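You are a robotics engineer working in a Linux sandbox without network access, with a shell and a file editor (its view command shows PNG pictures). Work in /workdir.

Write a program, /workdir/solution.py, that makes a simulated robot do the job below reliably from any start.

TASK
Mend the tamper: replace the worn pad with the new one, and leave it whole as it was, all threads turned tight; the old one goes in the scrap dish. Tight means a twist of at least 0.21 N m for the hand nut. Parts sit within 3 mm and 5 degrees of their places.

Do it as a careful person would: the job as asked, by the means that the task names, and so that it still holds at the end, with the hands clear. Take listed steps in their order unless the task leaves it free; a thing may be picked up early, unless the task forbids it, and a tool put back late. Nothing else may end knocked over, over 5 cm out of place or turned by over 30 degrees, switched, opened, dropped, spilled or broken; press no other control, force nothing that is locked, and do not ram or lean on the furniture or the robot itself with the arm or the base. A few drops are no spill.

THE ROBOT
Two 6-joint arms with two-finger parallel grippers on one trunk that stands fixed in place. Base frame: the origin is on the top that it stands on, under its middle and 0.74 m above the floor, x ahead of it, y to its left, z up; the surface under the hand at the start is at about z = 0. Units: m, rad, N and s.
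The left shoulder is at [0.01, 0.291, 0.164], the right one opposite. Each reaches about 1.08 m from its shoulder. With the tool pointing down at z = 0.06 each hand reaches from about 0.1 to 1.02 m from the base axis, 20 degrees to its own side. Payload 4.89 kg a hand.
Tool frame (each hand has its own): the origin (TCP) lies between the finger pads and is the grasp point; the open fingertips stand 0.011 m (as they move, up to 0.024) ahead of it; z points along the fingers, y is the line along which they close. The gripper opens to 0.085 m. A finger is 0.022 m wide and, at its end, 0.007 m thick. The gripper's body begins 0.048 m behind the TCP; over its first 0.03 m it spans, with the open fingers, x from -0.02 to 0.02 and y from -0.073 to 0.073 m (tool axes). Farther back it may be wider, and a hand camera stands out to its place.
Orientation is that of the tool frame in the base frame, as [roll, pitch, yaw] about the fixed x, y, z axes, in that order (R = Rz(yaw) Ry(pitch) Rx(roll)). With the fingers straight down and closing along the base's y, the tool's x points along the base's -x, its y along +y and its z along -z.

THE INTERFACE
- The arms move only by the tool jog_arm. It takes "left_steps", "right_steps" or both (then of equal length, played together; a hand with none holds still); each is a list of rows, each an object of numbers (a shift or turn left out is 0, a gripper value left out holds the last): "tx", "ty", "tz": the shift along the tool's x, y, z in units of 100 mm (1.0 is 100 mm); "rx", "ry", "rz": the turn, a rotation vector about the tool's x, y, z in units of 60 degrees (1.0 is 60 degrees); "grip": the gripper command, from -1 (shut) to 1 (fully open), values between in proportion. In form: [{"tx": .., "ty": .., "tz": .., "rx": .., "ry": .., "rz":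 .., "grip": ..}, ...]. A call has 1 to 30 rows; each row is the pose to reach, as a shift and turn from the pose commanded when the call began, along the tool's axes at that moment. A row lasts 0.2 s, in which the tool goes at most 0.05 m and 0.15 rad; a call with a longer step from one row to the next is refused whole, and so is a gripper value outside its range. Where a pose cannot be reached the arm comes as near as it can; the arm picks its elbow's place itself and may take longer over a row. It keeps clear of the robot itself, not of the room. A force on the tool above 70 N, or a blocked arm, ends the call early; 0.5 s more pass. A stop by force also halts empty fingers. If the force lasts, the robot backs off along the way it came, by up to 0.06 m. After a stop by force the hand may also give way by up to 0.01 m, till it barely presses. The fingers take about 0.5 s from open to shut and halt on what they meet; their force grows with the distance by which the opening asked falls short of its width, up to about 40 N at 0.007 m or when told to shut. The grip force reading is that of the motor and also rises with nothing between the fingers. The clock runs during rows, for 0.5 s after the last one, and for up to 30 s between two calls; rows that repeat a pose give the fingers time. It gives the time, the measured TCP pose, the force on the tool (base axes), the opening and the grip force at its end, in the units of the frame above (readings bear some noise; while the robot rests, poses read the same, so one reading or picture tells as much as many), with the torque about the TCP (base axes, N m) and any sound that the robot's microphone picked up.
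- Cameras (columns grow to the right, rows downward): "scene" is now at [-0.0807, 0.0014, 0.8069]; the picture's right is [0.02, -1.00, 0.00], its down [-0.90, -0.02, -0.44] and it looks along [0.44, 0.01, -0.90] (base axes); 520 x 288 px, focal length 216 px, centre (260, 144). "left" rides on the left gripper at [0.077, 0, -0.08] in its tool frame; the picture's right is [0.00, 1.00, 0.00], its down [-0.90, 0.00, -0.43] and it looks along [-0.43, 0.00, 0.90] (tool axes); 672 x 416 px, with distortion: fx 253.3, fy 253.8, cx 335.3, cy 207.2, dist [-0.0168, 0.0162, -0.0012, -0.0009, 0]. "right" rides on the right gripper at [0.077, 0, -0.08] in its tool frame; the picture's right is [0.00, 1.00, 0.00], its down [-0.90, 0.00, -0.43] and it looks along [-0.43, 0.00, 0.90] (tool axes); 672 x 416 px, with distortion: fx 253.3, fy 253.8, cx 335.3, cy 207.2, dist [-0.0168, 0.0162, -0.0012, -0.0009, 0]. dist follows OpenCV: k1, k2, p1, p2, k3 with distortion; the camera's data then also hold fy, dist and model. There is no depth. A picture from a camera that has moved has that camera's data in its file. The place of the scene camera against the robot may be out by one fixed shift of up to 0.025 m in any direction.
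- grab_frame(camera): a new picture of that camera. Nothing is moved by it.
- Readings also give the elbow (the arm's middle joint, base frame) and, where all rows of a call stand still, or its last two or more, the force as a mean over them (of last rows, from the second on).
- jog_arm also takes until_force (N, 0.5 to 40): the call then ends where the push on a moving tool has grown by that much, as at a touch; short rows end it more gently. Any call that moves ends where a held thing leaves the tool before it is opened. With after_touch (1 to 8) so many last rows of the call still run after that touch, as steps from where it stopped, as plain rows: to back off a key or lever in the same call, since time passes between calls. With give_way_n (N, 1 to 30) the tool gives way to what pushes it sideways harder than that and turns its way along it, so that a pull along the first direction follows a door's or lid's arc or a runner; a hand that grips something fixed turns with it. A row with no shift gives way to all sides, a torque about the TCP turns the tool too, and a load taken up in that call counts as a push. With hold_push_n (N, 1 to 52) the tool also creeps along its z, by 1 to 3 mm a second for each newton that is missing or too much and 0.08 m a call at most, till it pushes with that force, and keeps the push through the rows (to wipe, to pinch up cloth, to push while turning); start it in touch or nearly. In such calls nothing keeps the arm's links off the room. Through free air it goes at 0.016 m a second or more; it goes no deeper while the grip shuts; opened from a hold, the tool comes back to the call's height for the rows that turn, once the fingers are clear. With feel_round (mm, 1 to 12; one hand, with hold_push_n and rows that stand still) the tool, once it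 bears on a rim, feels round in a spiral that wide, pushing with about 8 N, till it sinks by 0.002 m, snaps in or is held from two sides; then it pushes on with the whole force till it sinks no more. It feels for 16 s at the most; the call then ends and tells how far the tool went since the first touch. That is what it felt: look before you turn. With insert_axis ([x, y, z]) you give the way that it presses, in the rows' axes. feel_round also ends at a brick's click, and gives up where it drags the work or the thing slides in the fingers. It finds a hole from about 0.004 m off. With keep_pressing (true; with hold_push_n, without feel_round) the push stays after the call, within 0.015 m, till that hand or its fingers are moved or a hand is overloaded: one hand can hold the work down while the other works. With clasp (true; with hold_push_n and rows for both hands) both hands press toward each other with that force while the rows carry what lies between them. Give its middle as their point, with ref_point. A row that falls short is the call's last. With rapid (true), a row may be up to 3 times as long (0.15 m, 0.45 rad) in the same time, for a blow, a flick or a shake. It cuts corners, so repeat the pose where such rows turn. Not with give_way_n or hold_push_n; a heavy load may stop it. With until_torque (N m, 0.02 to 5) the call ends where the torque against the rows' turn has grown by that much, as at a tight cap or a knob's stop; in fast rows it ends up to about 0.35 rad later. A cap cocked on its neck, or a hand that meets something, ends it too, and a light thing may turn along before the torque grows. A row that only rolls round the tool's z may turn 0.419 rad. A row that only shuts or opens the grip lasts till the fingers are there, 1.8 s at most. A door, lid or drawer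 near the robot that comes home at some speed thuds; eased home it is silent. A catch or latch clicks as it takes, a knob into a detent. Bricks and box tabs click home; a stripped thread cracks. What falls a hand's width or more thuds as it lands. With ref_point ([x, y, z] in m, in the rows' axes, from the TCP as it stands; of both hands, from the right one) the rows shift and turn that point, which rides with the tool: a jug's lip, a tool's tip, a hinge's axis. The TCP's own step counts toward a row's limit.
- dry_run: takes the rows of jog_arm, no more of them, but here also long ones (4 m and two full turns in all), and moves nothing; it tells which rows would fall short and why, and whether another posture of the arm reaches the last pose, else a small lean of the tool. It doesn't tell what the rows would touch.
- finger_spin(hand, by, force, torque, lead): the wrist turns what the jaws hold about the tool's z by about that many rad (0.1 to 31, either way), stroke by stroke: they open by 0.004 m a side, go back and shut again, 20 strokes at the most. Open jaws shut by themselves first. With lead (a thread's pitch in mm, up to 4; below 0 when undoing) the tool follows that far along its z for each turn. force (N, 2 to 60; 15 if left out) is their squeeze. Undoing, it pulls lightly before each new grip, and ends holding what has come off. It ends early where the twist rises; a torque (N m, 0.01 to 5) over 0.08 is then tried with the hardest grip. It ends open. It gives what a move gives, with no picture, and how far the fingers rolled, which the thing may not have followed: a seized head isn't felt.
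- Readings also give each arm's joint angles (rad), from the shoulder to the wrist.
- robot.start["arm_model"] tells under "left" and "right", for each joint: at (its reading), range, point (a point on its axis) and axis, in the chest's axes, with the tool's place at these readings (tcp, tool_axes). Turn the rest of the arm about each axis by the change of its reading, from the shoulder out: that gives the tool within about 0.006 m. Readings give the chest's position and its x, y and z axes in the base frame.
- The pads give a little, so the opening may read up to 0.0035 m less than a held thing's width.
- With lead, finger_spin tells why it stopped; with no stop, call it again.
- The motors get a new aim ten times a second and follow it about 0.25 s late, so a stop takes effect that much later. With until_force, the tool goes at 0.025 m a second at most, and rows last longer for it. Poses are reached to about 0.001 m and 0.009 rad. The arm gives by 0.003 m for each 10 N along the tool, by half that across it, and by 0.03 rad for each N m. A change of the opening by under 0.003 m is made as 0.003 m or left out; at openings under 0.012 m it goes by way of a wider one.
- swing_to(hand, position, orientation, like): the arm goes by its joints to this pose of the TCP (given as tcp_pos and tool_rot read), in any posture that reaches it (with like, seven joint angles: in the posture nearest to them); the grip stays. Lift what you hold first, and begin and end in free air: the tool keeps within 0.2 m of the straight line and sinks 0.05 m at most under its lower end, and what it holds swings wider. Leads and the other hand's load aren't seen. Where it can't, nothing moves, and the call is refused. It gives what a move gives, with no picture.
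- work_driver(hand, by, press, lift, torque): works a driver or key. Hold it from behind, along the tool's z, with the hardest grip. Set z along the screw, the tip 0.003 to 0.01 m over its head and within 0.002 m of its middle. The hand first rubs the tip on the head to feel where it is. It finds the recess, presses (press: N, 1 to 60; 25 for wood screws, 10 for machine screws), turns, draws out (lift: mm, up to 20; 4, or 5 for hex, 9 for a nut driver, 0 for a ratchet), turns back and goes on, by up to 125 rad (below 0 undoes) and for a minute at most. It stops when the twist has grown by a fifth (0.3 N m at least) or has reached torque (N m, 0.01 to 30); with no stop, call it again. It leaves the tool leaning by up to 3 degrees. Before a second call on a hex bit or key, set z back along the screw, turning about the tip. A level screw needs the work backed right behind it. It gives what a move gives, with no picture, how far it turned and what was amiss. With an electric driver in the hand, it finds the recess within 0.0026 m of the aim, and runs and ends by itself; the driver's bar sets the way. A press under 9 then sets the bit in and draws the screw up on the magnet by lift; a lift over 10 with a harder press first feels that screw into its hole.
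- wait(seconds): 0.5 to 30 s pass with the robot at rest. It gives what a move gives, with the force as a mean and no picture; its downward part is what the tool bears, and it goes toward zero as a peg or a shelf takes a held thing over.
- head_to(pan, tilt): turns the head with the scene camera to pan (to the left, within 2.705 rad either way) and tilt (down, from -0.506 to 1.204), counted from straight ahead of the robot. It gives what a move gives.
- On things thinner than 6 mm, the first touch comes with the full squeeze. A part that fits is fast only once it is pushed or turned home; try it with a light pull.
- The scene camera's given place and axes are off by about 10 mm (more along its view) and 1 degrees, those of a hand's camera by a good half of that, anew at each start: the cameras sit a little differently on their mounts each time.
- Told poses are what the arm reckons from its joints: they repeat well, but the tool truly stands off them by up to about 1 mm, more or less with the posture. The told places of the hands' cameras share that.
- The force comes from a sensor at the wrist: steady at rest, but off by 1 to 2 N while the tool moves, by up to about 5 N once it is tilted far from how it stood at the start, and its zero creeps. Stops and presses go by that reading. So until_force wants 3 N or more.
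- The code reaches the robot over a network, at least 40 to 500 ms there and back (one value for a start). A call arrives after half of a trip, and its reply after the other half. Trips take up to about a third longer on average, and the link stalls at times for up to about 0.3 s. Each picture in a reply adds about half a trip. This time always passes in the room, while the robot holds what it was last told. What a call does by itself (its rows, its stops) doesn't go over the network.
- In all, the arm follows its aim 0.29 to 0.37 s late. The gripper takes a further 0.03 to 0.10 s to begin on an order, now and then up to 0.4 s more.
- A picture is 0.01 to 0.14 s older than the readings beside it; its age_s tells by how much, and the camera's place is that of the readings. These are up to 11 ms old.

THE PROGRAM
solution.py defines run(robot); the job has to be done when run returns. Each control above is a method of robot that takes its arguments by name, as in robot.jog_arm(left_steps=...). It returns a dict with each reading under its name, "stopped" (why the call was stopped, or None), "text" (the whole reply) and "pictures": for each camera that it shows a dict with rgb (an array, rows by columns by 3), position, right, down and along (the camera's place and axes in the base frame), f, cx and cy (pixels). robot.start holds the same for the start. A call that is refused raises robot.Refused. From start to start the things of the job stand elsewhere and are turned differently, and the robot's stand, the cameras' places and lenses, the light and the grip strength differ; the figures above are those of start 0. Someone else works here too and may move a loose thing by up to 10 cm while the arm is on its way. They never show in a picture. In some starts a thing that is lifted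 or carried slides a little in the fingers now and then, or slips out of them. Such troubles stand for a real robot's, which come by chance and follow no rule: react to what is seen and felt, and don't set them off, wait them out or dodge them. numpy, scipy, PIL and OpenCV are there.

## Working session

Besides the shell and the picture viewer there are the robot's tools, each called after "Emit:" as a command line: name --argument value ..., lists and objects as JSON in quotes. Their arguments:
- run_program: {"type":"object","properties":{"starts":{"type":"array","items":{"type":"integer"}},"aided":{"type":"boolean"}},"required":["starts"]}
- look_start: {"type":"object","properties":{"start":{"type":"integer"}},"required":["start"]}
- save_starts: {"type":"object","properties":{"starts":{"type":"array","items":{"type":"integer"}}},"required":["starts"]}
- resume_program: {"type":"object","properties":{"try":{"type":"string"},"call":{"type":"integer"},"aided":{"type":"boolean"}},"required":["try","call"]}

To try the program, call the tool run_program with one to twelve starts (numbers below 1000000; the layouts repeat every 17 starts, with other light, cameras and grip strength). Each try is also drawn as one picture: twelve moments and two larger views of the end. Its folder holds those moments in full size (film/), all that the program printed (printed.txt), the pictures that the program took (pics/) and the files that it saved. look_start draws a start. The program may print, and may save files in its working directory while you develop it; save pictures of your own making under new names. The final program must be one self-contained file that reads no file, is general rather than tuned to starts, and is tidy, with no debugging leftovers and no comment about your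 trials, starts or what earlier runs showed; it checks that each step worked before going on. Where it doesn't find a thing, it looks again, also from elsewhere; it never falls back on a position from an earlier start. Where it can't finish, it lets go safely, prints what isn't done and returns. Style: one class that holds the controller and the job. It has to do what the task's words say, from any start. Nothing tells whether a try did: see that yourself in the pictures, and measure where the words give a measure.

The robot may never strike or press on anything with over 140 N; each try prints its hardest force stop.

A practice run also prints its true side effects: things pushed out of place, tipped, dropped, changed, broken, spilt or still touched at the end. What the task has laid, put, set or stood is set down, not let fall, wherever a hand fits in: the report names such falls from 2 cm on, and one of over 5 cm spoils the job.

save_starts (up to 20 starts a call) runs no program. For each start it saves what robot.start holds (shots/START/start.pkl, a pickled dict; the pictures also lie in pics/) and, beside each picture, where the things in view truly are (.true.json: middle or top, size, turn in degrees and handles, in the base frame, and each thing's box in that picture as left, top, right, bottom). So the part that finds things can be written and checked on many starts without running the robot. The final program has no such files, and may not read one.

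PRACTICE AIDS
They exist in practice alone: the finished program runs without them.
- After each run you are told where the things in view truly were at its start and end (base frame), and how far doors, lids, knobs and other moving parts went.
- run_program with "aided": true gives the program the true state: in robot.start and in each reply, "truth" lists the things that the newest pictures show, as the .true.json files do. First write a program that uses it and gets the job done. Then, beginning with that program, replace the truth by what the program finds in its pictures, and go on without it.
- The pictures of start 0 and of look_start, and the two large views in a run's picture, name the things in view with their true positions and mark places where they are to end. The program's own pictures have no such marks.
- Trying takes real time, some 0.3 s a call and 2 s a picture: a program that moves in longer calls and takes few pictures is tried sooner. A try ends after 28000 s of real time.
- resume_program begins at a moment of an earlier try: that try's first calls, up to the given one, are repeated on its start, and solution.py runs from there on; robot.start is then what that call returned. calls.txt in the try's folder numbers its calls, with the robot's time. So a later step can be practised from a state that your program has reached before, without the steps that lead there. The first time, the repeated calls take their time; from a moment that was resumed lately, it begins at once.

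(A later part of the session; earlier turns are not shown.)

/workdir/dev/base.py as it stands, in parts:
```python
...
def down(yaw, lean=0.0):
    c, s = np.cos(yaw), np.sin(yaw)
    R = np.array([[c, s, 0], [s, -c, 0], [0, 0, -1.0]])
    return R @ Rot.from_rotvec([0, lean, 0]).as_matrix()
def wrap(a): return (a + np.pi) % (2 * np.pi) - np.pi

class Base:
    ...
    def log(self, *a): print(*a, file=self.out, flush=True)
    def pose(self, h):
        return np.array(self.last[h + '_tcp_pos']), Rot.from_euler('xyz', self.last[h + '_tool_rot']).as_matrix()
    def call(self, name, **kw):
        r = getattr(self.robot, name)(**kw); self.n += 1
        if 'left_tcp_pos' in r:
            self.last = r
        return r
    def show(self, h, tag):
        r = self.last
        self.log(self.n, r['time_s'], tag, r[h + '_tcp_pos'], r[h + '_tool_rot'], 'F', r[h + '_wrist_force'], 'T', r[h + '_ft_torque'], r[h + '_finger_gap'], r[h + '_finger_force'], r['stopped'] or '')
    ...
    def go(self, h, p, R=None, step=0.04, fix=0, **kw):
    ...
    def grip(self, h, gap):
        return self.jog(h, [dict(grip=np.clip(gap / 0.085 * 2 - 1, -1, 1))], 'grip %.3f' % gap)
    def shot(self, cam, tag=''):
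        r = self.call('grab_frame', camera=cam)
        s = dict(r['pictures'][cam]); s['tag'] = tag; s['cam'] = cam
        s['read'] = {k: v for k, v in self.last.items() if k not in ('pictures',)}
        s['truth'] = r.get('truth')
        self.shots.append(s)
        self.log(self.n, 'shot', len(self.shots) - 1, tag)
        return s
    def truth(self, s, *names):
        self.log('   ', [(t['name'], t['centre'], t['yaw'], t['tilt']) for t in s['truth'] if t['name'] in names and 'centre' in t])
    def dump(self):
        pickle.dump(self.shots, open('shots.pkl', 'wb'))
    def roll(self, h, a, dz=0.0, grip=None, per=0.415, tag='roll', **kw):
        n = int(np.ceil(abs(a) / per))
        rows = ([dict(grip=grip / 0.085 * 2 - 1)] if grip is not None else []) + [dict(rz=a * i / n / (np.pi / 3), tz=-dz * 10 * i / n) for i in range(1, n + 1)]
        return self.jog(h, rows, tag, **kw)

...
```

```bash
cd /workdir; d=$(ls -d runs/* | tail -1); sed 's/, / /g' $d/log.txt | cut -c1-200
```

```text
1 2.0 go [ 0.5  -0.5   0.42] [0.5004 -0.5008 0.4199] [3.138 0.0 -3.142] F [0.3 -0.2 0.1] T [0.01 0.07 0.0] 0.0852 0.1 
2 4.0 go [0.35 0.1  0.36] [0.3494 0.0996 0.3596] [-3.14 0.003 3.141] F [0.3 0.7 0.8] T [-0.11 0.05 -0.02] 0.0852 0.2 
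3 5.8 go [0.3342 0.1455 0.17  ] [0.3349 0.145 0.17] [3.138 0.004 2.616] F [0.6 0.3 1.0] T [-0.07 0.07 0.02] 0.0852 0.1 
4 6.8 go [0.3342 0.1455 0.17  ] [0.334 0.1463 0.1699] [3.138 0.005 2.618] F [0.2 0.8 0.8] T [-0.13 0.03 0.02] 0.0852 0.0 
5 8.3 grip 0.042 [0.334 0.1464 0.1698] [3.138 0.003 2.618] F [0.1 0.6 0.8] T [-0.1 0.02 0.02] 0.0424 0.1 
6 10.5 roll [0.3341 0.1463 0.1696] [3.14 0.002 -0.189] F [-0.2 -0.1 0.3] T [0.03 -0.03 0.01] 0.0428 0.0 
7 11.7 go [0.3342 0.1455 0.128 ] [0.3343 0.1453 0.1279] [3.14 0.002 -0.185] F [0.0 0.6 0.7] T [-0.11 -0.01 -0.01] 0.0424 0.1 
8 13.5 grip 0.000 [0.3341 0.1451 0.1282] [3.14 0.002 -0.188] F [-0.2 -2.6 1.0] T [0.03 0.08 -0.18] 0.0292 39.6 
9 14.9 break [0.3341 0.1451 0.1281] [3.14 0.002 -0.143] F [1.1 -1.0 0.1] T [-0.17 0.18 -0.11] 0.0292 40.4 
10 16.4 break [0.3341 0.145 0.1281] [-3.141 0.001 -0.091] F [0.2 0.7 0.7] T [-0.45 0.02 0.01] 0.0292 39.8 
11 17.8 break [0.3341 0.145 0.1281] [3.141 0.002 -0.042] F [0.6 -0.8 0.5] T [0.23 -0.04 -0.06] 0.0292 40.1 
12 19.2 break [0.3341 0.145 0.1281] [3.141 0.002 0.009] F [-0.3 1.0 1.7] T [0.05 -0.05 0.1] 0.0292 39.6 
13 20.6 break [0.3341 0.1449 0.1281] [3.141 0.0 0.058] F [0.1 1.1 1.0] T [-0.23 0.1 0.06] 0.0292 39.9 
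14 22.0 break [0.3341 0.1449 0.1281] [3.141 0.0 0.107] F [-0.4 -0.8 0.5] T [0.15 -0.13 -0.08] 0.0292 39.1 
15 23.4 break [0.3341 0.1449 0.1281] [-3.141 -0.002 0.158] F [0.2 -1.2 0.3] T [-0.01 0.02 -0.05] 0.0292 39.8 
16 24.9 break [0.3341 0.1449 0.1281] [-3.141 -0.002 0.206] F [1.0 -1.5 0.2] T [0.04 0.1 -0.03] 0.0292 39.2 
17 28.3 undo [0.3342 0.1453 0.1291] [3.142 -0.002 -0.773] F [0.4 -0.1 0.1] T [-0.06 -0.05 -0.03] 0.0292 38.9 
18 32.3 back [0.3341 0.1452 0.1287] [-3.138 0.001 -0.192] F [0.9 0.3 0.6] T [-0.07 0.12 0.0] 0.04 0.0 
19 36.3 undo [0.3342 0.1453 0.1301] [3.14 0.0 -0.775] F [0.5 -0.7 1.2] T [0.01 0.08 -0.03] 0.0296 39.8 
20 40.3 back [0.3342 0.1452 0.1297] [3.14 -0.003 -0.192] F [-0.6 0.1 0.2] T [-0.06 -0.09 -0.01] 0.04 0.1 
21 44.3 undo [0.3343 0.1452 0.1313] [-3.141 -0.003 -0.775] F [-0.1 0.3 0.6] T [-0.08 -0.01 -0.02] 0.0296 40.0 
22 48.5 back [0.3343 0.1451 0.1308] [3.137 0.0 -0.194] F [0.0 0.5 0.5] T [-0.12 -0.04 0.0] 0.0404 0.1 
23 52.5 undo [0.3344 0.1451 0.1319] [3.138 0.0 -0.775] F [0.2 -0.9 0.0] T [0.05 0.0 -0.02] 0.03 39.5 
24 56.6 back [0.3342 0.1451 0.1321] [3.136 0.0 -0.192] F [0.7 0.4 -0.2] T [-0.07 0.08 -0.01] 0.0404 0.1 
25 60.6 undo [0.3342 0.1451 0.1334] [3.138 0.0 -0.775] F [0.3 0.4 0.5] T [-0.12 0.09 -0.05] 0.03 39.7 
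26 64.6 back [0.3342 0.1449 0.1329] [3.142 0.002 -0.193] F [-0.6 -0.1 0.5] T [-0.03 -0.07 -0.01] 0.0404 0.1 
27 68.6 undo [0.3343 0.1451 0.1342] [-3.138 0.0 -0.775] F [-0.5 0.4 1.1] T [-0.07 -0.04 -0.03] 0.0296 40.3 
28 70.0 pull [0.3343 0.1451 0.1342] [-3.138 0.0 -0.777] F [0.2 -0.2 -5.4] T [-0.04 -0.07 0.0] 0.0296 39.6 
29 71.0 unpull [0.3343 0.1451 0.1342] [-3.138 0.0 -0.777] F [-0.6 1.0 0.3] T [-0.1 0.0 0.0] 0.0296 39.8 
30 75.0 back [0.3344 0.1449 0.1338] [-3.14 0.002 -0.19] F [0.2 0.1 0.6] T [-0.02 0.03 0.0] 0.0404 0.0 
31 79.0 undo [0.3342 0.1449 0.1352] [-3.14 0.0 -0.775] F [0.1 0.4 0.2] T [-0.1 0.0 -0.01] 0.0296 39.7 
32 80.4 pull [0.3343 0.145 0.1373] [-3.14 0.0 -0.775] F [-0.3 0.7 -0.2] T [-0.11 -0.04 -0.02] 0.0296 40.0 
33 shot 0 nut off
    [('hand nut' [0.334 0.145 0.12] 8.0 0) ('hand nut' [0.2 -0.09 0.11] -120.0 0)]
34 81.8 go [0.3343 0.145  0.1773] [0.3334 0.1449 0.1775] [-3.14 0.002 -0.775] F [0.3 0.2 -0.4] T [-0.06 0.06 0.0] 0.0296 39.9 
35 84.2 roll [0.3335 0.1449 0.1773] [-3.142 0.002 2.71] F [-0.1 0.0 0.4] T [-0.03 -0.02 0.0] 0.0296 39.6 
36 85.8 go [0.3343 0.145  0.1773] [0.3347 0.145 0.1777] [-3.14 0.0 3.133] F [-0.1 0.5 -0.2] T [-0.11 -0.02 0.01] 0.0296 39.7 
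37 shot 1 nut above stud
38 87.6 go [0.33 0.3  0.17] [0.329 0.2999 0.1686] [3.141 0.0 3.14] F [-0.2 0.0 -0.7] T [-0.01 -0.03 -0.01] 0.0296 39.8 
39 89.2 go [0.33 0.3  0.04] [0.3303 0.3001 0.0398] [3.141 0.0 3.14] F [-0.7 0.7 0.8] T [-0.12 -0.1 0.0] 0.0296 40.0 
40 91.0 go [0.33  0.3   0.015] [0.3311 0.3003 0.0255] [3.141 0.0 3.14] F [0.7 0.0 1.6] T [-0.02 0.07 0.0] 0.0296 39.7 stopped in row 1 (left hand): the force on the tool changed by as much as was aske
41 92.4 grip 0.050 [0.331 0.3003 0.0255] [3.141 0.0 3.14] F [0.4 0.0 0.6] T [-0.03 0.07 -0.01] 0.05 0.0 
42 93.6 go [0.33 0.3  0.07] [0.3297 0.3001 0.0709] [3.141 0.002 3.14] F [-0.2 1.2 0.1] T [-0.18 -0.01 -0.02] 0.05 0.0 
43 shot 2 nut on table
    [('hand nut' [0.331 0.3 0.009] -128.0 0) ('hand nut' [0.2 -0.09 0.11] -120.0 0)]
44 95.2 go [0.33 0.3  0.17] [0.329 0.3 0.1694] [3.141 0.002 3.14] F [0.4 -0.1 0.1] T [0.01 0.08 -0.01] 0.05 0.0 
45 98.4 go [ 0.2    -0.0887  0.17  ] [0.2004 -0.0888 0.1705] [3.138 0.002 2.621] F [0.1 1.1 0.7] T [-0.18 0.03 0.0] 0.05 0.1 
46 99.4 go [ 0.2    -0.0887  0.17  ] [0.2006 -0.089 0.1696] [3.14 0.003 2.621] F [0.2 0.9 0.9] T [-0.15 0.05 -0.01] 0.05 0.0 
47 100.6 grip 0.042 [0.2005 -0.089 0.1696] [3.14 0.003 2.621] F [-0.1 1.1 0.8] T [-0.18 -0.01 -0.01] 0.042 0.0 
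48 103.2 roll [0.2004 -0.0892 0.1694] [3.14 0.0 -0.808] F [-0.7 0.5 0.2] T [-0.06 -0.11 0.01] 0.042 0.0 
49 104.4 go [ 0.2    -0.0887  0.128 ] [0.201 -0.089 0.1285] [3.139 0.002 -0.806] F [0.1 0.5 0.5] T [-0.07 0.03 0.01] 0.042 0.1 
50 105.4 go [ 0.2    -0.0887  0.128 ] [0.2003 -0.0891 0.1276] [3.139 0.0 -0.806] F [-0.1 0.6 1.0] T [-0.1 -0.01 0.02] 0.042 0.1 
51 106.7 grip 0.000 [0.2003 -0.0891 0.128] [3.139 0.0 -0.806] F [0.1 -0.6 0.6] T [0.19 -0.3 0.01] 0.0292 39.8 
52 108.4 roll [0.2001 -0.0893 0.128] [-3.141 0.0 -0.407] F [0.3 0.6 -0.2] T [-0.24 0.17 -0.03] 0.0288 39.7 
53 111.9 undo [0.2001 -0.0886 0.1288] [-3.136 0.0 -1.393] F [0.8 0.5 0.1] T [-0.09 0.04 -0.06] 0.0288 39.7 
54 115.9 back [0.1998 -0.0887 0.1283] [-3.14 0.0 -0.81] F [0.1 -0.3 -0.3] T [0.04 0.02 -0.02] 0.0396 0.0 
55 119.9 undo [0.2002 -0.0887 0.1302] [-3.142 0.002 -1.391] F [0.5 0.1 0.1] T [0.0 0.07 -0.01] 0.0292 39.6 
56 123.9 back [0.1999 -0.0887 0.1299] [3.14 -0.004 -0.804] F [0.0 -0.2 -0.5] T [0.03 0.0 -0.01] 0.04 0.1 
57 128.0 undo [0.2001 -0.089 0.1311] [-3.14 -0.002 -1.393] F [0.7 0.4 0.9] T [-0.06 0.08 -0.03] 0.0296 40.0 
58 132.0 back [0.1999 -0.0891 0.1306] [-3.138 0.0 -0.806] F [0.3 0.5 -0.8] T [-0.08 0.06 0.0] 0.04 0.1 
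59 136.0 undo [0.2 -0.0886 0.132] [-3.138 0.0 -1.391] F [0.5 0.6 1.0] T [-0.1 0.1 -0.05] 0.0296 40.6 
60 140.1 back [0.1998 -0.0886 0.1322] [3.141 -0.003 -0.808] F [-0.1 -0.1 0.1] T [0.01 -0.03 -0.03] 0.0404 0.0 
61 144.1 undo [0.1999 -0.0887 0.1337] [-3.14 -0.004 -1.391] F [-0.8 0.4 -0.1] T [-0.07 -0.07 -0.04] 0.03 39.9 
62 148.1 back [0.1998 -0.0888 0.1332] [3.141 0.0 -0.812] F [0.2 0.2 -0.2] T [-0.04 0.01 0.0] 0.0404 0.1 
63 152.1 undo [0.2002 -0.0888 0.1344] [-3.138 0.0 -1.391] F [-0.3 0.3 0.4] T [-0.05 0.03 -0.04] 0.03 39.8 
64 153.5 pull [0.2002 -0.0888 0.1345] [-3.138 0.0 -1.391] F [0.7 0.4 -6.2] T [-0.17 0.08 0.0] 0.03 39.8 
65 154.5 unpull [0.2002 -0.0888 0.1344] [-3.136 0.0 -1.391] F [0.3 1.0 -0.8] T [-0.06 0.09 -0.01] 0.03 40.1 
66 158.5 back [0.2 -0.089 0.1341] [-3.14 0.0 -0.808] F [0.4 0.5 0.3] T [-0.08 0.05 0.01] 0.0404 0.0 
67 162.5 undo [0.2005 -0.0889 0.1351] [3.14 -0.002 -1.391] F [0.4 0.4 0.1] T [-0.09 0.06 0.0] 0.0296 39.7 
68 163.9 pull [0.2003 -0.0888 0.1371] [3.14 -0.002 -1.393] F [0.4 0.4 -0.3] T [-0.06 0.07 -0.02] 0.0296 39.7 
69 shot 3 nut off
    [('hand nut' [0.331 0.3 0.009] -128.0 0) ('hand nut' [0.2 -0.089 0.12] 6.0 0)]
70 165.2 go [ 0.2003 -0.0888  0.1771] [0.2002 -0.0888 0.177] [3.14 -0.002 -1.393] F [-0.5 -0.2 -0.7] T [0.0 -0.05 -0.01] 0.0296 40.2 
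71 167.4 roll [0.1999 -0.0887 0.1771] [3.142 0.003 2.105] F [0.1 -0.1 0.1] T [0.0 0.02 0.0] 0.0296 40.2 
72 169.8 go [ 0.2003 -0.0888  0.1771] [0.1998 -0.0887 0.1774] [-3.14 0.002 3.136] F [0.2 0.1 0.1] T [-0.03 0.03 0.0] 0.0296 39.4 
73 shot 4 nut above stud
74 172.3 go [0.1  0.13 0.17] [0.0985 0.13 0.1693] [-3.14 0.002 -3.138] F [0.2 -0.2 0.2] T [0.03 0.04 -0.01] 0.0296 40.0 
75 173.9 go [0.1  0.13 0.04] [0.1004 0.1296 0.0414] [-3.14 0.002 -3.14] F [0.3 -0.5 -0.6] T [0.04 0.03 -0.01] 0.0296 40.1 
76 175.6 go [0.1   0.13  0.015] [0.1008 0.1289 0.0251] [-3.14 0.002 -3.14] F [0.0 0.3 1.2] T [-0.1 -0.01 -0.02] 0.0296 40.4 stopped in row 1 (left hand): the force on the tool changed by as much as wa
77 176.8 grip 0.050 [0.1007 0.129 0.025] [-3.14 0.002 -3.14] F [0.0 0.1 0.4] T [-0.03 0.01 -0.02] 0.0504 0.0 
78 178.0 go [0.1  0.13 0.07] [0.1 0.1303 0.0705] [-3.138 0.002 -3.14] F [-0.1 0.5 -0.5] T [-0.1 0.01 -0.02] 0.0504 0.0 
79 shot 5 nut on table
    [('hand nut' [0.331 0.3 0.009] -128.0 0) ('hand nut' [0.1 0.129 0.009] -94.0 0)]
80 179.7 go [0.1  0.13 0.17] [0.099 0.131 0.1698] [-3.138 0.002 -3.14] F [0.7 0.8 -0.7] T [-0.11 0.1 -0.01] 0.0504 0.0 
```

```bash
cd /workdir
cat dev/base.py > solution.py; cat >> solution.py <<'EOF'

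def dry(b, h, poses):
    p0, R0 = b.pose(h)
    rows = [dict(zip(('tx', 'ty', 'tz', 'rx', 'ry', 'rz'), map(float, np.r_[R0.T @ (np.asarray(p) - p0) * 10, Rot.from_matrix(R0.T @ R).as_rotvec() / (np.pi / 3)]))) for p, R in poses]
    return b.call('dry_run', **{h + '_steps': rows})['text']

def look(b, h, p, hd, tag, z=0.08):
    R = down(hd)
    b.go(h, np.r_[p[:2], p[2] + z] - 0.07 * R[:, 0], R); return b.shot(h, tag)

def run(robot):
    b = Base(robot); h = 'left'; b.n = 80
    ALL = ('hand nut', 'top bar', 'guide bar', 'spacer', 'pad', 'worn pad')
    hb = yaw + np.pi
    def up(z=0.19): p, _ = b.pose(h); b.go(h, np.r_[p[:2], z], None)
    def take(p, z, R, gap, tag, over=0.19):
        b.go(h, p + over * Z, R); b.grip(h, gap); b.go(h, p + (z + 0.035) * Z, R, fix=1); b.shot(h, 'pre ' + tag)
        b.go(h, p + z * Z, R, step=0.02); b.grip(h, 0); b.shot(h, 'grip ' + tag)
        b.go(h, p + (z + 0.01) * Z, R, step=0.005); b.go(h, p + over * Z, R, step=0.02); b.truth(b.shot(h, 'lift ' + tag), tag)
    def lay(p, z, R, gap, tag):
        b.go(h, p + 0.19 * Z, R); b.go(h, p + (z + 0.008) * Z, R); b.go(h, p + (z - 0.006) * Z, R, until_force=4); b.grip(h, gap)
        b.go(h, p + (z + 0.05) * Z, R); b.truth(b.shot(h, 'laid ' + tag), tag); up()
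    def fit(p, ztouch, z, R, gap, tag):
        b.go(h, p + 0.19 * Z, R); b.go(h, p + (ztouch + 0.006) * Z, R, fix=2); b.shot(h, 'hover ' + tag); b.shot('right', 'hover ' + tag)
        b.go(h, p + (z - 0.004) * Z, R, until_force=5); b.grip(h, gap)
        b.go(h, p + 0.17 * Z, R); b.truth(b.shot(h, 'fitted ' + tag), tag)
    for gap in (0.0, 0.014, 0.022, 0.03, 0.045):
        b.grip(h, gap); b.go(h, [0.11, 0.20, 0.17 if gap == 0 else 0.03], down(np.pi - 0.5)); b.go(h, [0.11, 0.20, 0.03], None)
        b.go(h, [0.11, 0.20, 0.01], None, until_force=3); b.go(h, [0.11, 0.20, 0.03], None)
    up()
    for sg in (-1, 1): look(b, h, c + sg * 0.135 * u + 0.118 * Z, across, 'stud topbar', 0.05)
    top = c + 0.10 * v + 0.01 * u; guide = c - 0.10 * v
    sp = {-1: np.array([0.40, 0.25, 0]), 1: np.array([0.385, 0.375, 0])}
    b.go(h, c + 0.19 * Z, down(across))
    take(c, 0.112, down(hb), 0.05, 'top bar'); lay(top, 0.024, down(hb), 0.05, 'top bar')
    for sg in (-1, 1):
        n = c + sg * 0.135 * u
        look(b, h, n + 0.118 * Z, across, 'stud spacer', 0.05)
        take(n, 0.092, down(across), 0.04, 'spacer'); lay(sp[sg], 0.028, down(np.pi), 0.04, 'spacer')
    for sg in (-1, 1): look(b, h, c + sg * 0.135 * u + 0.118 * Z, across, 'stud guide', 0.05)
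    take(c, 0.076, down(hb), 0.05, 'guide bar'); lay(guide, 0.024, down(hb), 0.05, 'guide bar')
    for s in (-0.135, 0.028, 0.135): look(b, h, c + s * u + 0.118 * Z, across, 'bare', 0.05)
    b.go(h, [0.36, 0.2, 0.33], down(np.pi, 0.45)); b.shot(h, 'overview')
    b.go(h, [0.5, 0.5, 0.42], down(np.pi)); b.shot('scene', 'overview')
    h = 'right'; w = c + 0.028 * u
    b.go(h, [0.36, -0.15, 0.33], down(np.pi, 0.45)); b.shot(h, 'overview')
    look(b, h, w + 0.076 * Z, hb + np.pi, 'worn', 0.09)
    take(w, 0.07, down(hb + np.pi), 0.035, 'worn pad'); lay(np.array([0.265, -0.25, 0]), 0.059, down(np.radians(130)), 0.035, 'worn pad')
    look(b, h, w + 0.076 * Z, np.pi, 'empty seat', 0.09)
    b.go(h, [0.42, -0.22, 0.25], down(np.radians(-50), -0.3))
    h = 'left'; pad = np.array([0.138, 0.306, 0]); az = np.arctan2(0.42 - 0.306, 0.06 - 0.138)
    b.go(h, [0.3, 0.2, 0.25], down(az))
    best = None
    for lean in (0.3, 0.45, 0.6, 0.75, 0.9):
        for off in (0, -0.5, 0.5, -1.0, 1.0):
            R = down(az + off, lean); p = pad + 0.052 * Z
            t = dry(b, h, [(p - 0.12 * R[:, 2] + 0.03 * Z, R), (p - 0.06 * R[:, 2], R), (p, R)]); b.log(lean, off, t[:110])
            if best is None and t.startswith('every'): best = R
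    b.dump()
    if best is None: return
    R = best; p = pad + 0.033 * Z - 0.02 * R[:, 2]
    b.grip(h, 0.04); b.go(h, p - 0.12 * R[:, 2] + 0.03 * Z, R); b.shot(h, 'far pad'); b.go(h, p - 0.06 * R[:, 2], R, fix=1); b.shot(h, 'pre pad'); b.go(h, p, R, step=0.02); b.grip(h, 0); b.shot(h, 'grip pad')
    b.go(h, p + 0.01 * Z, R); b.go(h, p - 0.12 * R[:, 2] + 0.05 * Z, R); b.truth(b.shot(h, 'lift pad'), 'pad')
    R2 = Rot.from_euler('z', wrap(hb - np.arctan2(R[1, 0], R[0, 0]))).as_matrix() @ R
    p = w + 0.048 * Z - 0.02 * R2[:, 2]
    b.go(h, np.r_[b.pose(h)[0][:2], 0.2], R); b.go(h, np.r_[p[:2], 0.2], R2); b.go(h, p + 0.008 * Z, R2, fix=2); b.shot(h, 'hover pad'); b.go(h, p - 0.006 * Z, R2, until_force=4); b.grip(h, 0.035)
    b.go(h, p - 0.06 * R2[:, 2], R2); b.truth(b.shot(h, 'fitted pad'), 'pad'); up(0.2)
    look(b, h, w + 0.076 * Z, hb, 'new pad', 0.1)
    look(b, h, guide, hb, 'guide on table', 0.19)
    take(guide, 0.024, down(hb), 0.05, 'guide bar'); fit(c, 0.142, 0.076, down(hb), 0.05, 'guide bar')
    for sg in (-1, 1):
        up(); look(b, h, sp[sg], np.pi, 'spacer on table', 0.19); look(b, h, sp[sg], np.pi, 'spacer on table', 0.08); up()
        take(sp[sg], 0.028, down(np.pi), 0.04, 'spacer'); fit(c + sg * 0.135 * u, 0.146, 0.092, down(across), 0.04, 'spacer')
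    up(); b.go(h, top + 0.19 * Z, down(across)); b.shot(h, 'top on table'); b.go(h, top + 0.19 * Z, down(hb)); b.shot(h, 'top on table')
    take(top, 0.024, down(hb), 0.05, 'top bar'); fit(c, 0.142, 0.112, down(hb), 0.05, 'top bar')
    b.dump()
    nuts = {-1: np.array([0.331, 0.30, 0]), 1: np.array([0.1005, 0.129, 0])}
    for sg in (-1, 1):
        n = c + sg * 0.135 * u
        up(); b.go(h, nuts[sg] + 0.19 * Z, down(np.pi)); look(b, h, nuts[sg], np.pi, 'nut on table', 0.08); up()
        take(nuts[sg], 0.026, down(np.pi), 0.045, 'hand nut')
        b.go(h, n + 0.19 * Z, down(np.pi)); b.roll(h, b.last['left_joint angles'][6] - 2.9)
        b.go(h, n + 0.15 * Z, None, fix=2); b.shot(h, 'hover nut')
        b.go(h, n + 0.13 * Z, None, until_force=3); b.truth(b.shot(h, 'nut on stud'), 'hand nut')
        for k in range(9):
            fast = k < 5
            r = b.roll(h, 5.7, dz=-5.7 / 2 / np.pi * 0.00125, grip=0.0, tag='do up', per=0.415 if fast else 0.2, until_torque=0.15 if k >= 5 else 0.5)
            if k in (0, 3, 5): b.truth(b.shot(h, 'nut'), 'hand nut')
            if r['stopped']: b.log(r['text']); break
            b.roll(h, -5.7, grip=0.040, tag='back')
        b.truth(b.shot(h, 'nut snug'), 'hand nut')
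        for k in range(3): b.call('wait', seconds=0.5); b.show(h, 'wait')
        if sg < 0:
            b.roll(h, b.last['left_joint angles'][6], grip=0.040, tag='back')
            r = b.call('finger_spin', hand=h, by=2.0, torque=0.35, lead=1.25); b.log(r['text'])
        else:
            b.roll(h, b.last['left_joint angles'][6], grip=0.040, tag='back'); b.grip(h, 0)
            r = b.roll(h, 0.6, per=0.02, until_torque=0.35, tag='tighten'); b.log(r['stopped'])
            for k in range(3): b.call('wait', seconds=0.5); b.show(h, 'wait')
            b.grip(h, 0.04)
        b.truth(b.shot(h, 'nut tight'), 'hand nut')
        b.dump()
    up()
EOF
```

```text
(no output)
```

Emit:
resume_program --try "runs/007_start0" --call 80 --aided true

```text
start 0: the program ran to its end; ended at 748 s after 396 calls; force stops 0; side effects: none; picture: runs/008_start0/film.png
truly, at the start (base frame, m): setting plate middle [0.267, 0.028, 0.059], turned -120.0 degrees; pad middle [0.309, 0.101, 0.046], turned -120.0 degrees; pad middle [0.281, 0.052, 0.046], turned -120.0 degrees; pad middle [0.138, 0.306, 0.031], turned 80.0 degrees; pad middle [0.226, -0.045, 0.046], turned -120.0 degrees; guide bar middle [0.267, 0.028, 0.058], turned -120.0 degrees; top bar middle [0.267, 0.028, 0.095], turned -120.0 degrees; spacer middle [0.334, 0.145, 0.076], turned -120.0 degrees; hand nut middle [0.334, 0.145, 0.11], turned -120.0 degrees; hand nut middle [0.2, -0.09, 0.11], turned -120.0 degrees; worn pad middle [0.254, 0.003, 0.046], turned -120.0 degrees; scrap dish top [0.259, -0.265, 0.004], turned -112.0 degrees; tamper leaflet middle [0.562, 0.147, 0.133], turned -104.0 degrees; scrap dish middle [0.259, -0.265, 0.013], turned -112.0 degrees
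truly, at the end (base frame, m): setting plate middle [0.267, 0.028, 0.059], turned -120.0 degrees; pad middle [0.308, 0.101, 0.046], turned -120.0 degrees; pad middle [0.28, 0.053, 0.046], turned -120.0 degrees; pad middle [0.252, 0.003, 0.046], turned 20.0 degrees; pad middle [0.225, -0.045, 0.046], turned -120.0 degrees; guide bar middle [0.266, 0.028, 0.058], turned -120.0 degrees; top bar middle [0.267, 0.028, 0.094], turned -120.0 degrees; spacer middle [0.334, 0.146, 0.076], turned -115.0 degrees; spacer middle [0.411, 0.293, 0.012], turned -90.0 degrees; hand nut middle [0.333, 0.145, 0.11], turned -12.0 degrees; hand nut middle [0.2, -0.089, 0.108], turned -7.0 degrees; worn pad middle [0.265, -0.25, 0.035], turned 131.0 degrees; scrap dish top [0.259, -0.265, 0.004], turned -112.0 degrees; scrap dish middle [0.259, -0.265, 0.013], turned -112.0 degrees; tamper leaflet middle [0.562, 0.147, 0.133], turned -104.0 degrees
```

```bash
cd /workdir; d=$(ls -d runs/* | tail -1); echo $d; wc $d/log.txt; sed 's/, / /g; s/stopped in row/STOP/; s/the force on the tool changed.*//' $d/log.txt | grep -E "STOP|grip 0.000|^ +\[|^0\.[0-9]+ " | cut -c1-170 | head -90
```

```text
runs/008_start0
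  499  8275 48085 runs/008_start0/log.txt
81 180.9 grip 0.000 [0.0992 0.1311 0.1704] [-3.14 0.002 -3.14] F [0.7 0.7 0.1] T [-0.11 0.1 -0.01] 0.0 32.0 
118 224.9 grip 0.000 [0.2678 0.0286 0.1124] [3.14 0.0 1.046] F [0.8 1.0 0.7] T [-0.29 0.16 0.05] 0.03 39.8 
    [('top bar' [0.266 0.028 0.173] -120.0 0)]
125 232.8 go [ 0.3489 -0.03    0.018 ] [0.3496 -0.0295 0.0246] [-3.142 0.0 1.044] F [-0.2 0.6 -1.8] T [-0.17 -0.01 0.02] 0.03 40.5 STOP 1 (left hand): 
    [('top bar' [0.349 -0.03 0.007] -120.0 0)]
137 247.3 grip 0.000 [0.3346 0.1457 0.0931] [3.14 0.0 2.616] F [0.2 0.7 1.0] T [-0.07 0.04 0.01] 0.022 39.5 
    [('spacer' [0.334 0.146 0.174] -120.0 0) ('spacer' [0.2 -0.089 0.076] -120.0 0)]
144 255.7 go [0.4   0.25  0.022] [0.4008 0.2501 0.0289] [3.14 -0.002 -3.138] F [0.1 0.2 1.3] T [-0.07 0.03 0.01] 0.022 39.5 STOP 1 (left hand): 
    [('spacer' [0.401 0.25 0.012] -90.0 0)]
157 270.0 grip 0.000 [0.1982 -0.089 0.0925] [3.14 -0.007 2.612] F [0.1 0.0 1.8] T [-0.11 -0.01 -0.01] 0.022 39.7 
    [('spacer' [0.401 0.25 0.012] -90.0 0) ('spacer' [0.203 -0.09 0.175] -119.0 0)]
164 279.9 go [0.385 0.375 0.022] [0.3852 0.3745 0.0281] [3.138 -0.004 3.141] F [0.5 -0.6 1.1] T [0.05 -0.01 0.02] 0.022 39.3 STOP 1 (left hand): 
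    [('spacer' [0.401 0.25 0.012] -90.0 0) ('spacer' [0.387 0.375 0.012] -89.0 0)]
179 298.4 grip 0.000 [0.2672 0.029 0.077] [-3.141 -0.002 1.049] F [2.8 -1.0 0.9] T [-0.11 0.03 -0.03] 0.03 39.5 
    [('guide bar' [0.266 0.027 0.172] -120.0 0)]
186 306.6 go [0.1803 0.0781 0.018 ] [0.1798 0.0783 0.0249] [-3.14 -0.002 1.049] F [0.2 0.1 1.8] T [0.07 0.08 0.06] 0.03 39.9 STOP 1 (left hand): 
    [('guide bar' [0.179 0.078 0.006] -120.0 0)]
211 337.6 grip 0.000 [0.2531 0.0043 0.0701] [3.138 0.0 -2.098] F [0.2 0.1 0.7] T [-0.03 0.01 0.02] 0.014 39.5 
    [('worn pad' [0.253 0.003 0.166] -120.0 0)]
218 348.1 go [ 0.265 -0.25   0.053] [0.2654 -0.2503 0.0591] [-3.14 0.0 2.271] F [0.5 0.7 1.3] T [-0.07 0.0 0.04] 0.014 39.8 STOP 1 (right hand): 
    [('worn pad' [0.265 -0.25 0.035] 131.0 0)]
0.3 0 left hand would fall short: row 3 (row 3: the arm would meet the robot's body; short by 0.055 m and 0.0 rad; n
0.3 -0.5 left hand would fall short: row 2 3 (row 2: the arm would meet the robot's body; short by 0.007 m and 0.0 rad
0.3 0.5 left hand would fall short: row 2 3 (row 2: the arm would meet the robot's body; short by 0.007 m and 0.0 rad
0.3 -1.0 left hand would fall short: row 2 3 (row 2: the arm would meet the robot's body; short by 0.024 m and 0.0 rad
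0.3 1.0 left hand would fall short: row 1 2 3 (row 1: the arm would meet the robot's body; short by 0.006 m and 0.03
0.45 0 every row is in reach
0.45 -0.5 every row is in reach
0.45 0.5 left hand would fall short: row 3 (row 3: the arm would meet the robot's body; short by 0.039 m and 0.0 rad; n
0.45 -1.0 left hand would fall short: row 3 (row 3: the arm would meet the robot's body; short by 0.015 m and 0.0 rad; n
0.45 1.0 left hand would fall short: row 2 3 (row 2: the arm would meet the robot's body; short by 0.062 m and 0.0 rad
0.6 0 every row is in reach
0.6 -0.5 every row is in reach
0.6 0.5 left hand would fall short: row 3 (row 3: the arm would meet the robot's body; short by 0.009 m and 0.0 rad; n
0.6 -1.0 left hand would fall short: row 3 (row 3: the arm would meet the robot's body; short by 0.011 m and 0.0 rad; n
0.6 1.0 left hand would fall short: row 3 (row 3: the arm would meet the robot's body; short by 0.051 m and 0.0 rad; n
0.75 0 every row is in reach
0.75 -0.5 every row is in reach
0.75 0.5 every row is in reach
0.75 -1.0 left hand would fall short: row 3 (row 3: the arm would meet the robot's body; short by 0.011 m and 0.0 rad; n
0.75 1.0 left hand would fall short: row 3 (row 3: the arm would meet the robot's body; short by 0.029 m and 0.0 rad; n
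0.9 0 every row is in reach
0.9 -0.5 every row is in reach
0.9 0.5 every row is in reach
0.9 -1.0 left hand would fall short: row 3 (row 3: the arm would meet the robot's body; short by 0.01 m and 0.0 rad; no
0.9 1.0 left hand would fall short: row 3 (row 3: the arm would meet the robot's body; short by 0.011 m and 0.0 rad; n
259 376.2 grip 0.000 [0.1441 0.2984 0.0514] [3.138 -0.45 2.175] F [1.7 0.3 1.9] T [-0.08 0.24 0.11] 0.014 39.6 
    [('pad' [0.309 0.101 0.046] -120.0 0) ('pad' [0.281 0.052 0.046] -120.0 0) ('pad' [0.168 0.263 0.189] 80.0 0) ('pad' [0.225 -0.045 0.046] -120.0 0)]
270 388.1 go [ 0.2489 -0.0034  0.06  ] [0.249 -0.0039 0.0708] [3.142 -0.448 1.047] F [0.8 0.0 -0.9] T [-0.21 0.31 0.05] 0.014 38.8 STOP 1 (left hand): 
    [('pad' [0.309 0.101 0.046] -120.0 0) ('pad' [0.281 0.052 0.046] -120.0 0) ('pad' [0.253 0.004 0.046] 21.0 0) ('pad' [0.225 -0.045 0.046] -120.0 0)]
285 403.9 grip 0.000 [0.1799 0.078 0.0247] [-3.138 -0.003 1.049] F [0.5 0.1 0.7] T [-0.01 0.07 0.0] 0.03 39.0 
    [('guide bar' [0.181 0.077 0.172] -120.0 0)]
295 414.6 go [0.2671 0.0284 0.072 ] [0.2671 0.0286 0.1175] [3.14 -0.003 1.051] F [0.6 -0.5 -0.4] T [0.03 -0.03 0.04] 0.03 39.5 STOP 2 (left hand): 
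    [('guide bar' [0.267 0.028 0.058] -120.0 0)]
311 433.7 grip 0.000 [0.4004 0.25 0.0283] [-3.14 0.004 -3.141] F [-0.4 0.4 1.0] T [-0.08 -0.03 0.0] 0.022 40.2 
    [('spacer' [0.399 0.25 0.174] -90.0 0) ('spacer' [0.387 0.375 0.012] -89.0 0)]
321 445.7 go [0.3342 0.1455 0.088 ] [0.3341 0.1456 0.0923] [3.14 0.0 2.614] F [0.7 -0.6 1.2] T [0.03 0.06 0.02] 0.022 39.5 STOP 2 (left hand): 
    [('spacer' [0.334 0.146 0.076] -115.0 0) ('spacer' [0.387 0.375 0.012] -89.0 0)]
337 462.7 grip 0.000 [0.3841 0.3744 0.0284] [3.141 -0.002 -3.14] F [0.2 0.1 1.3] T [0.01 0.01 0.0] 0.0 32.4 
    [('spacer' [0.334 0.146 0.076] -115.0 0) ('spacer' [0.411 0.293 0.012] -90.0 0)]
347 474.4 go [ 0.2    -0.0887  0.088 ] [0.2006 -0.0887 0.1423] [-3.138 0.0 2.616] F [0.2 0.0 1.2] T [-0.04 0.02 0.0] 0.0 32.3 STOP 1 (left hand): 
    [('spacer' [0.334 0.146 0.076] -115.0 0) ('spacer' [0.411 0.293 0.012] -90.0 0)]
362 491.8 grip 0.000 [0.3487 -0.0307 0.0243] [3.14 -0.005 1.044] F [0.7 2.0 0.9] T [-0.47 0.22 -0.05] 0.03 39.9 
    [('top bar' [0.349 -0.029 0.173] -120.0 0)]
373 504.0 go [0.2671 0.0284 0.108 ] [0.2673 0.0281 0.1108] [3.142 -0.007 1.045] F [-0.4 -0.4 -0.7] T [0.17 -0.15 0.08] 0.03 40.5 STOP 1 (left hand): 
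    [('top bar' [0.267 0.028 0.088] -120.0 3)]
388 524.0 grip 0.000 [0.3306 0.3002 0.0257] [-3.142 0.0 -3.141] F [0.4 0.9 0.9] T [-0.12 0.02 0.0] 0.0296 39.7 
    [('hand nut' [0.33 0.3 0.173] -128.0 0) ('hand nut' [0.1 0.129 0.009] -94.0 0)]
397 534.8 go [0.3342 0.1455 0.13  ] [0.334 0.1452 0.1352] [-3.136 0.003 -0.679] F [1.3 0.2 1.9] T [-0.04 0.19 -0.01] 0.0296 40.1 STOP 1 (left hand): 
    [('hand nut' [0.334 0.145 0.118] 12.0 0) ('hand nut' [0.1 0.129 0.009] -94.0 0)]
    [('hand nut' [0.334 0.145 0.117] 45.0 0) ('hand nut' [0.1 0.129 0.009] -94.0 0)]
    [('hand nut' [0.334 0.145 0.113] 146.0 0) ('hand nut' [0.1 0.129 0.009] -94.0 0)]
    [('hand nut' [0.334 0.145 0.111] -147.0 0) ('hand nut' [0.1 0.129 0.009] -94.0 0)]
414 597.9 do up [0.3335 0.1456 0.1277] [-3.142 0.0 2.077] F [0.4 0.1 0.0] T [0.03 0.07 -0.12] 0.0292 39.8 STOP 20 (left hand): the torque grew by the amount asked; the co
STOP 20 (left hand): the torque grew by the amount asked; the commanded pose is now the measured one
    [('hand nut' [0.334 0.145 0.11] 12.0 0) ('hand nut' [0.1 0.129 0.009] -94.0 0)]
    [('hand nut' [0.333 0.145 0.11] -12.0 0) ('hand nut' [0.1 0.129 0.009] -94.0 0)]
433 631.7 grip 0.000 [0.101 0.1293 0.0257] [3.14 -0.002 3.141] F [0.3 0.5 0.2] T [-0.06 0.07 0.01] 0.0296 39.6 
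    [('hand nut' [0.333 0.145 0.11] -12.0 0) ('hand nut' [0.1 0.129 0.173] -94.0 0)]
442 643.0 go [ 0.2    -0.0887  0.13  ] [0.1999 -0.0889 0.1353] [3.141 0.002 -1.281] F [0.6 0.0 1.2] T [-0.02 0.04 0.0] 0.0296 39.6 STOP 1 (left hand): 
    [('hand nut' [0.333 0.145 0.11] -12.0 0) ('hand nut' [0.2 -0.089 0.118] 12.0 0)]
    [('hand nut' [0.333 0.145 0.11] -12.0 0) ('hand nut' [0.2 -0.089 0.117] 45.0 0)]
    [('hand nut' [0.333 0.145 0.11] -12.0 0) ('hand nut' [0.2 -0.089 0.113] 145.0 0)]
    [('hand nut' [0.333 0.145 0.11] -12.0 0) ('hand nut' [0.2 -0.089 0.111] -147.0 0)]
463 729.6 do up [0.1999 -0.0892 0.1256] [-3.138 -0.004 -0.03] F [0.6 0.2 0.9] T [0.12 0.05 -0.07] 0.0296 40.1 STOP 29 (left hand): the torque grew by the amount asked; th
STOP 29 (left hand): the torque grew by the amount asked; the commanded pose is now the measured one
    [('hand nut' [0.333 0.145 0.11] -13.0 0) ('hand nut' [0.2 -0.089 0.108] 4.0 0)]
469 737.0 grip 0.000 [0.1997 -0.0892 0.1255] [3.138 0.001 2.094] F [-0.5 0.1 1.0] T [-0.06 0.17 0.01] 0.0296 39.7 
470 742.1 tighten [0.1997 -0.0893 0.1255] [3.14 0.004 1.731] F [0.1 0.6 0.5] T [-0.09 0.0 -0.08] 0.0288 39.8 STOP 20 (left hand): the torque grew by the amount asked; the
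STOP 20 (left hand): the torque grew by the amount asked; the commanded pose is now the measured one
```

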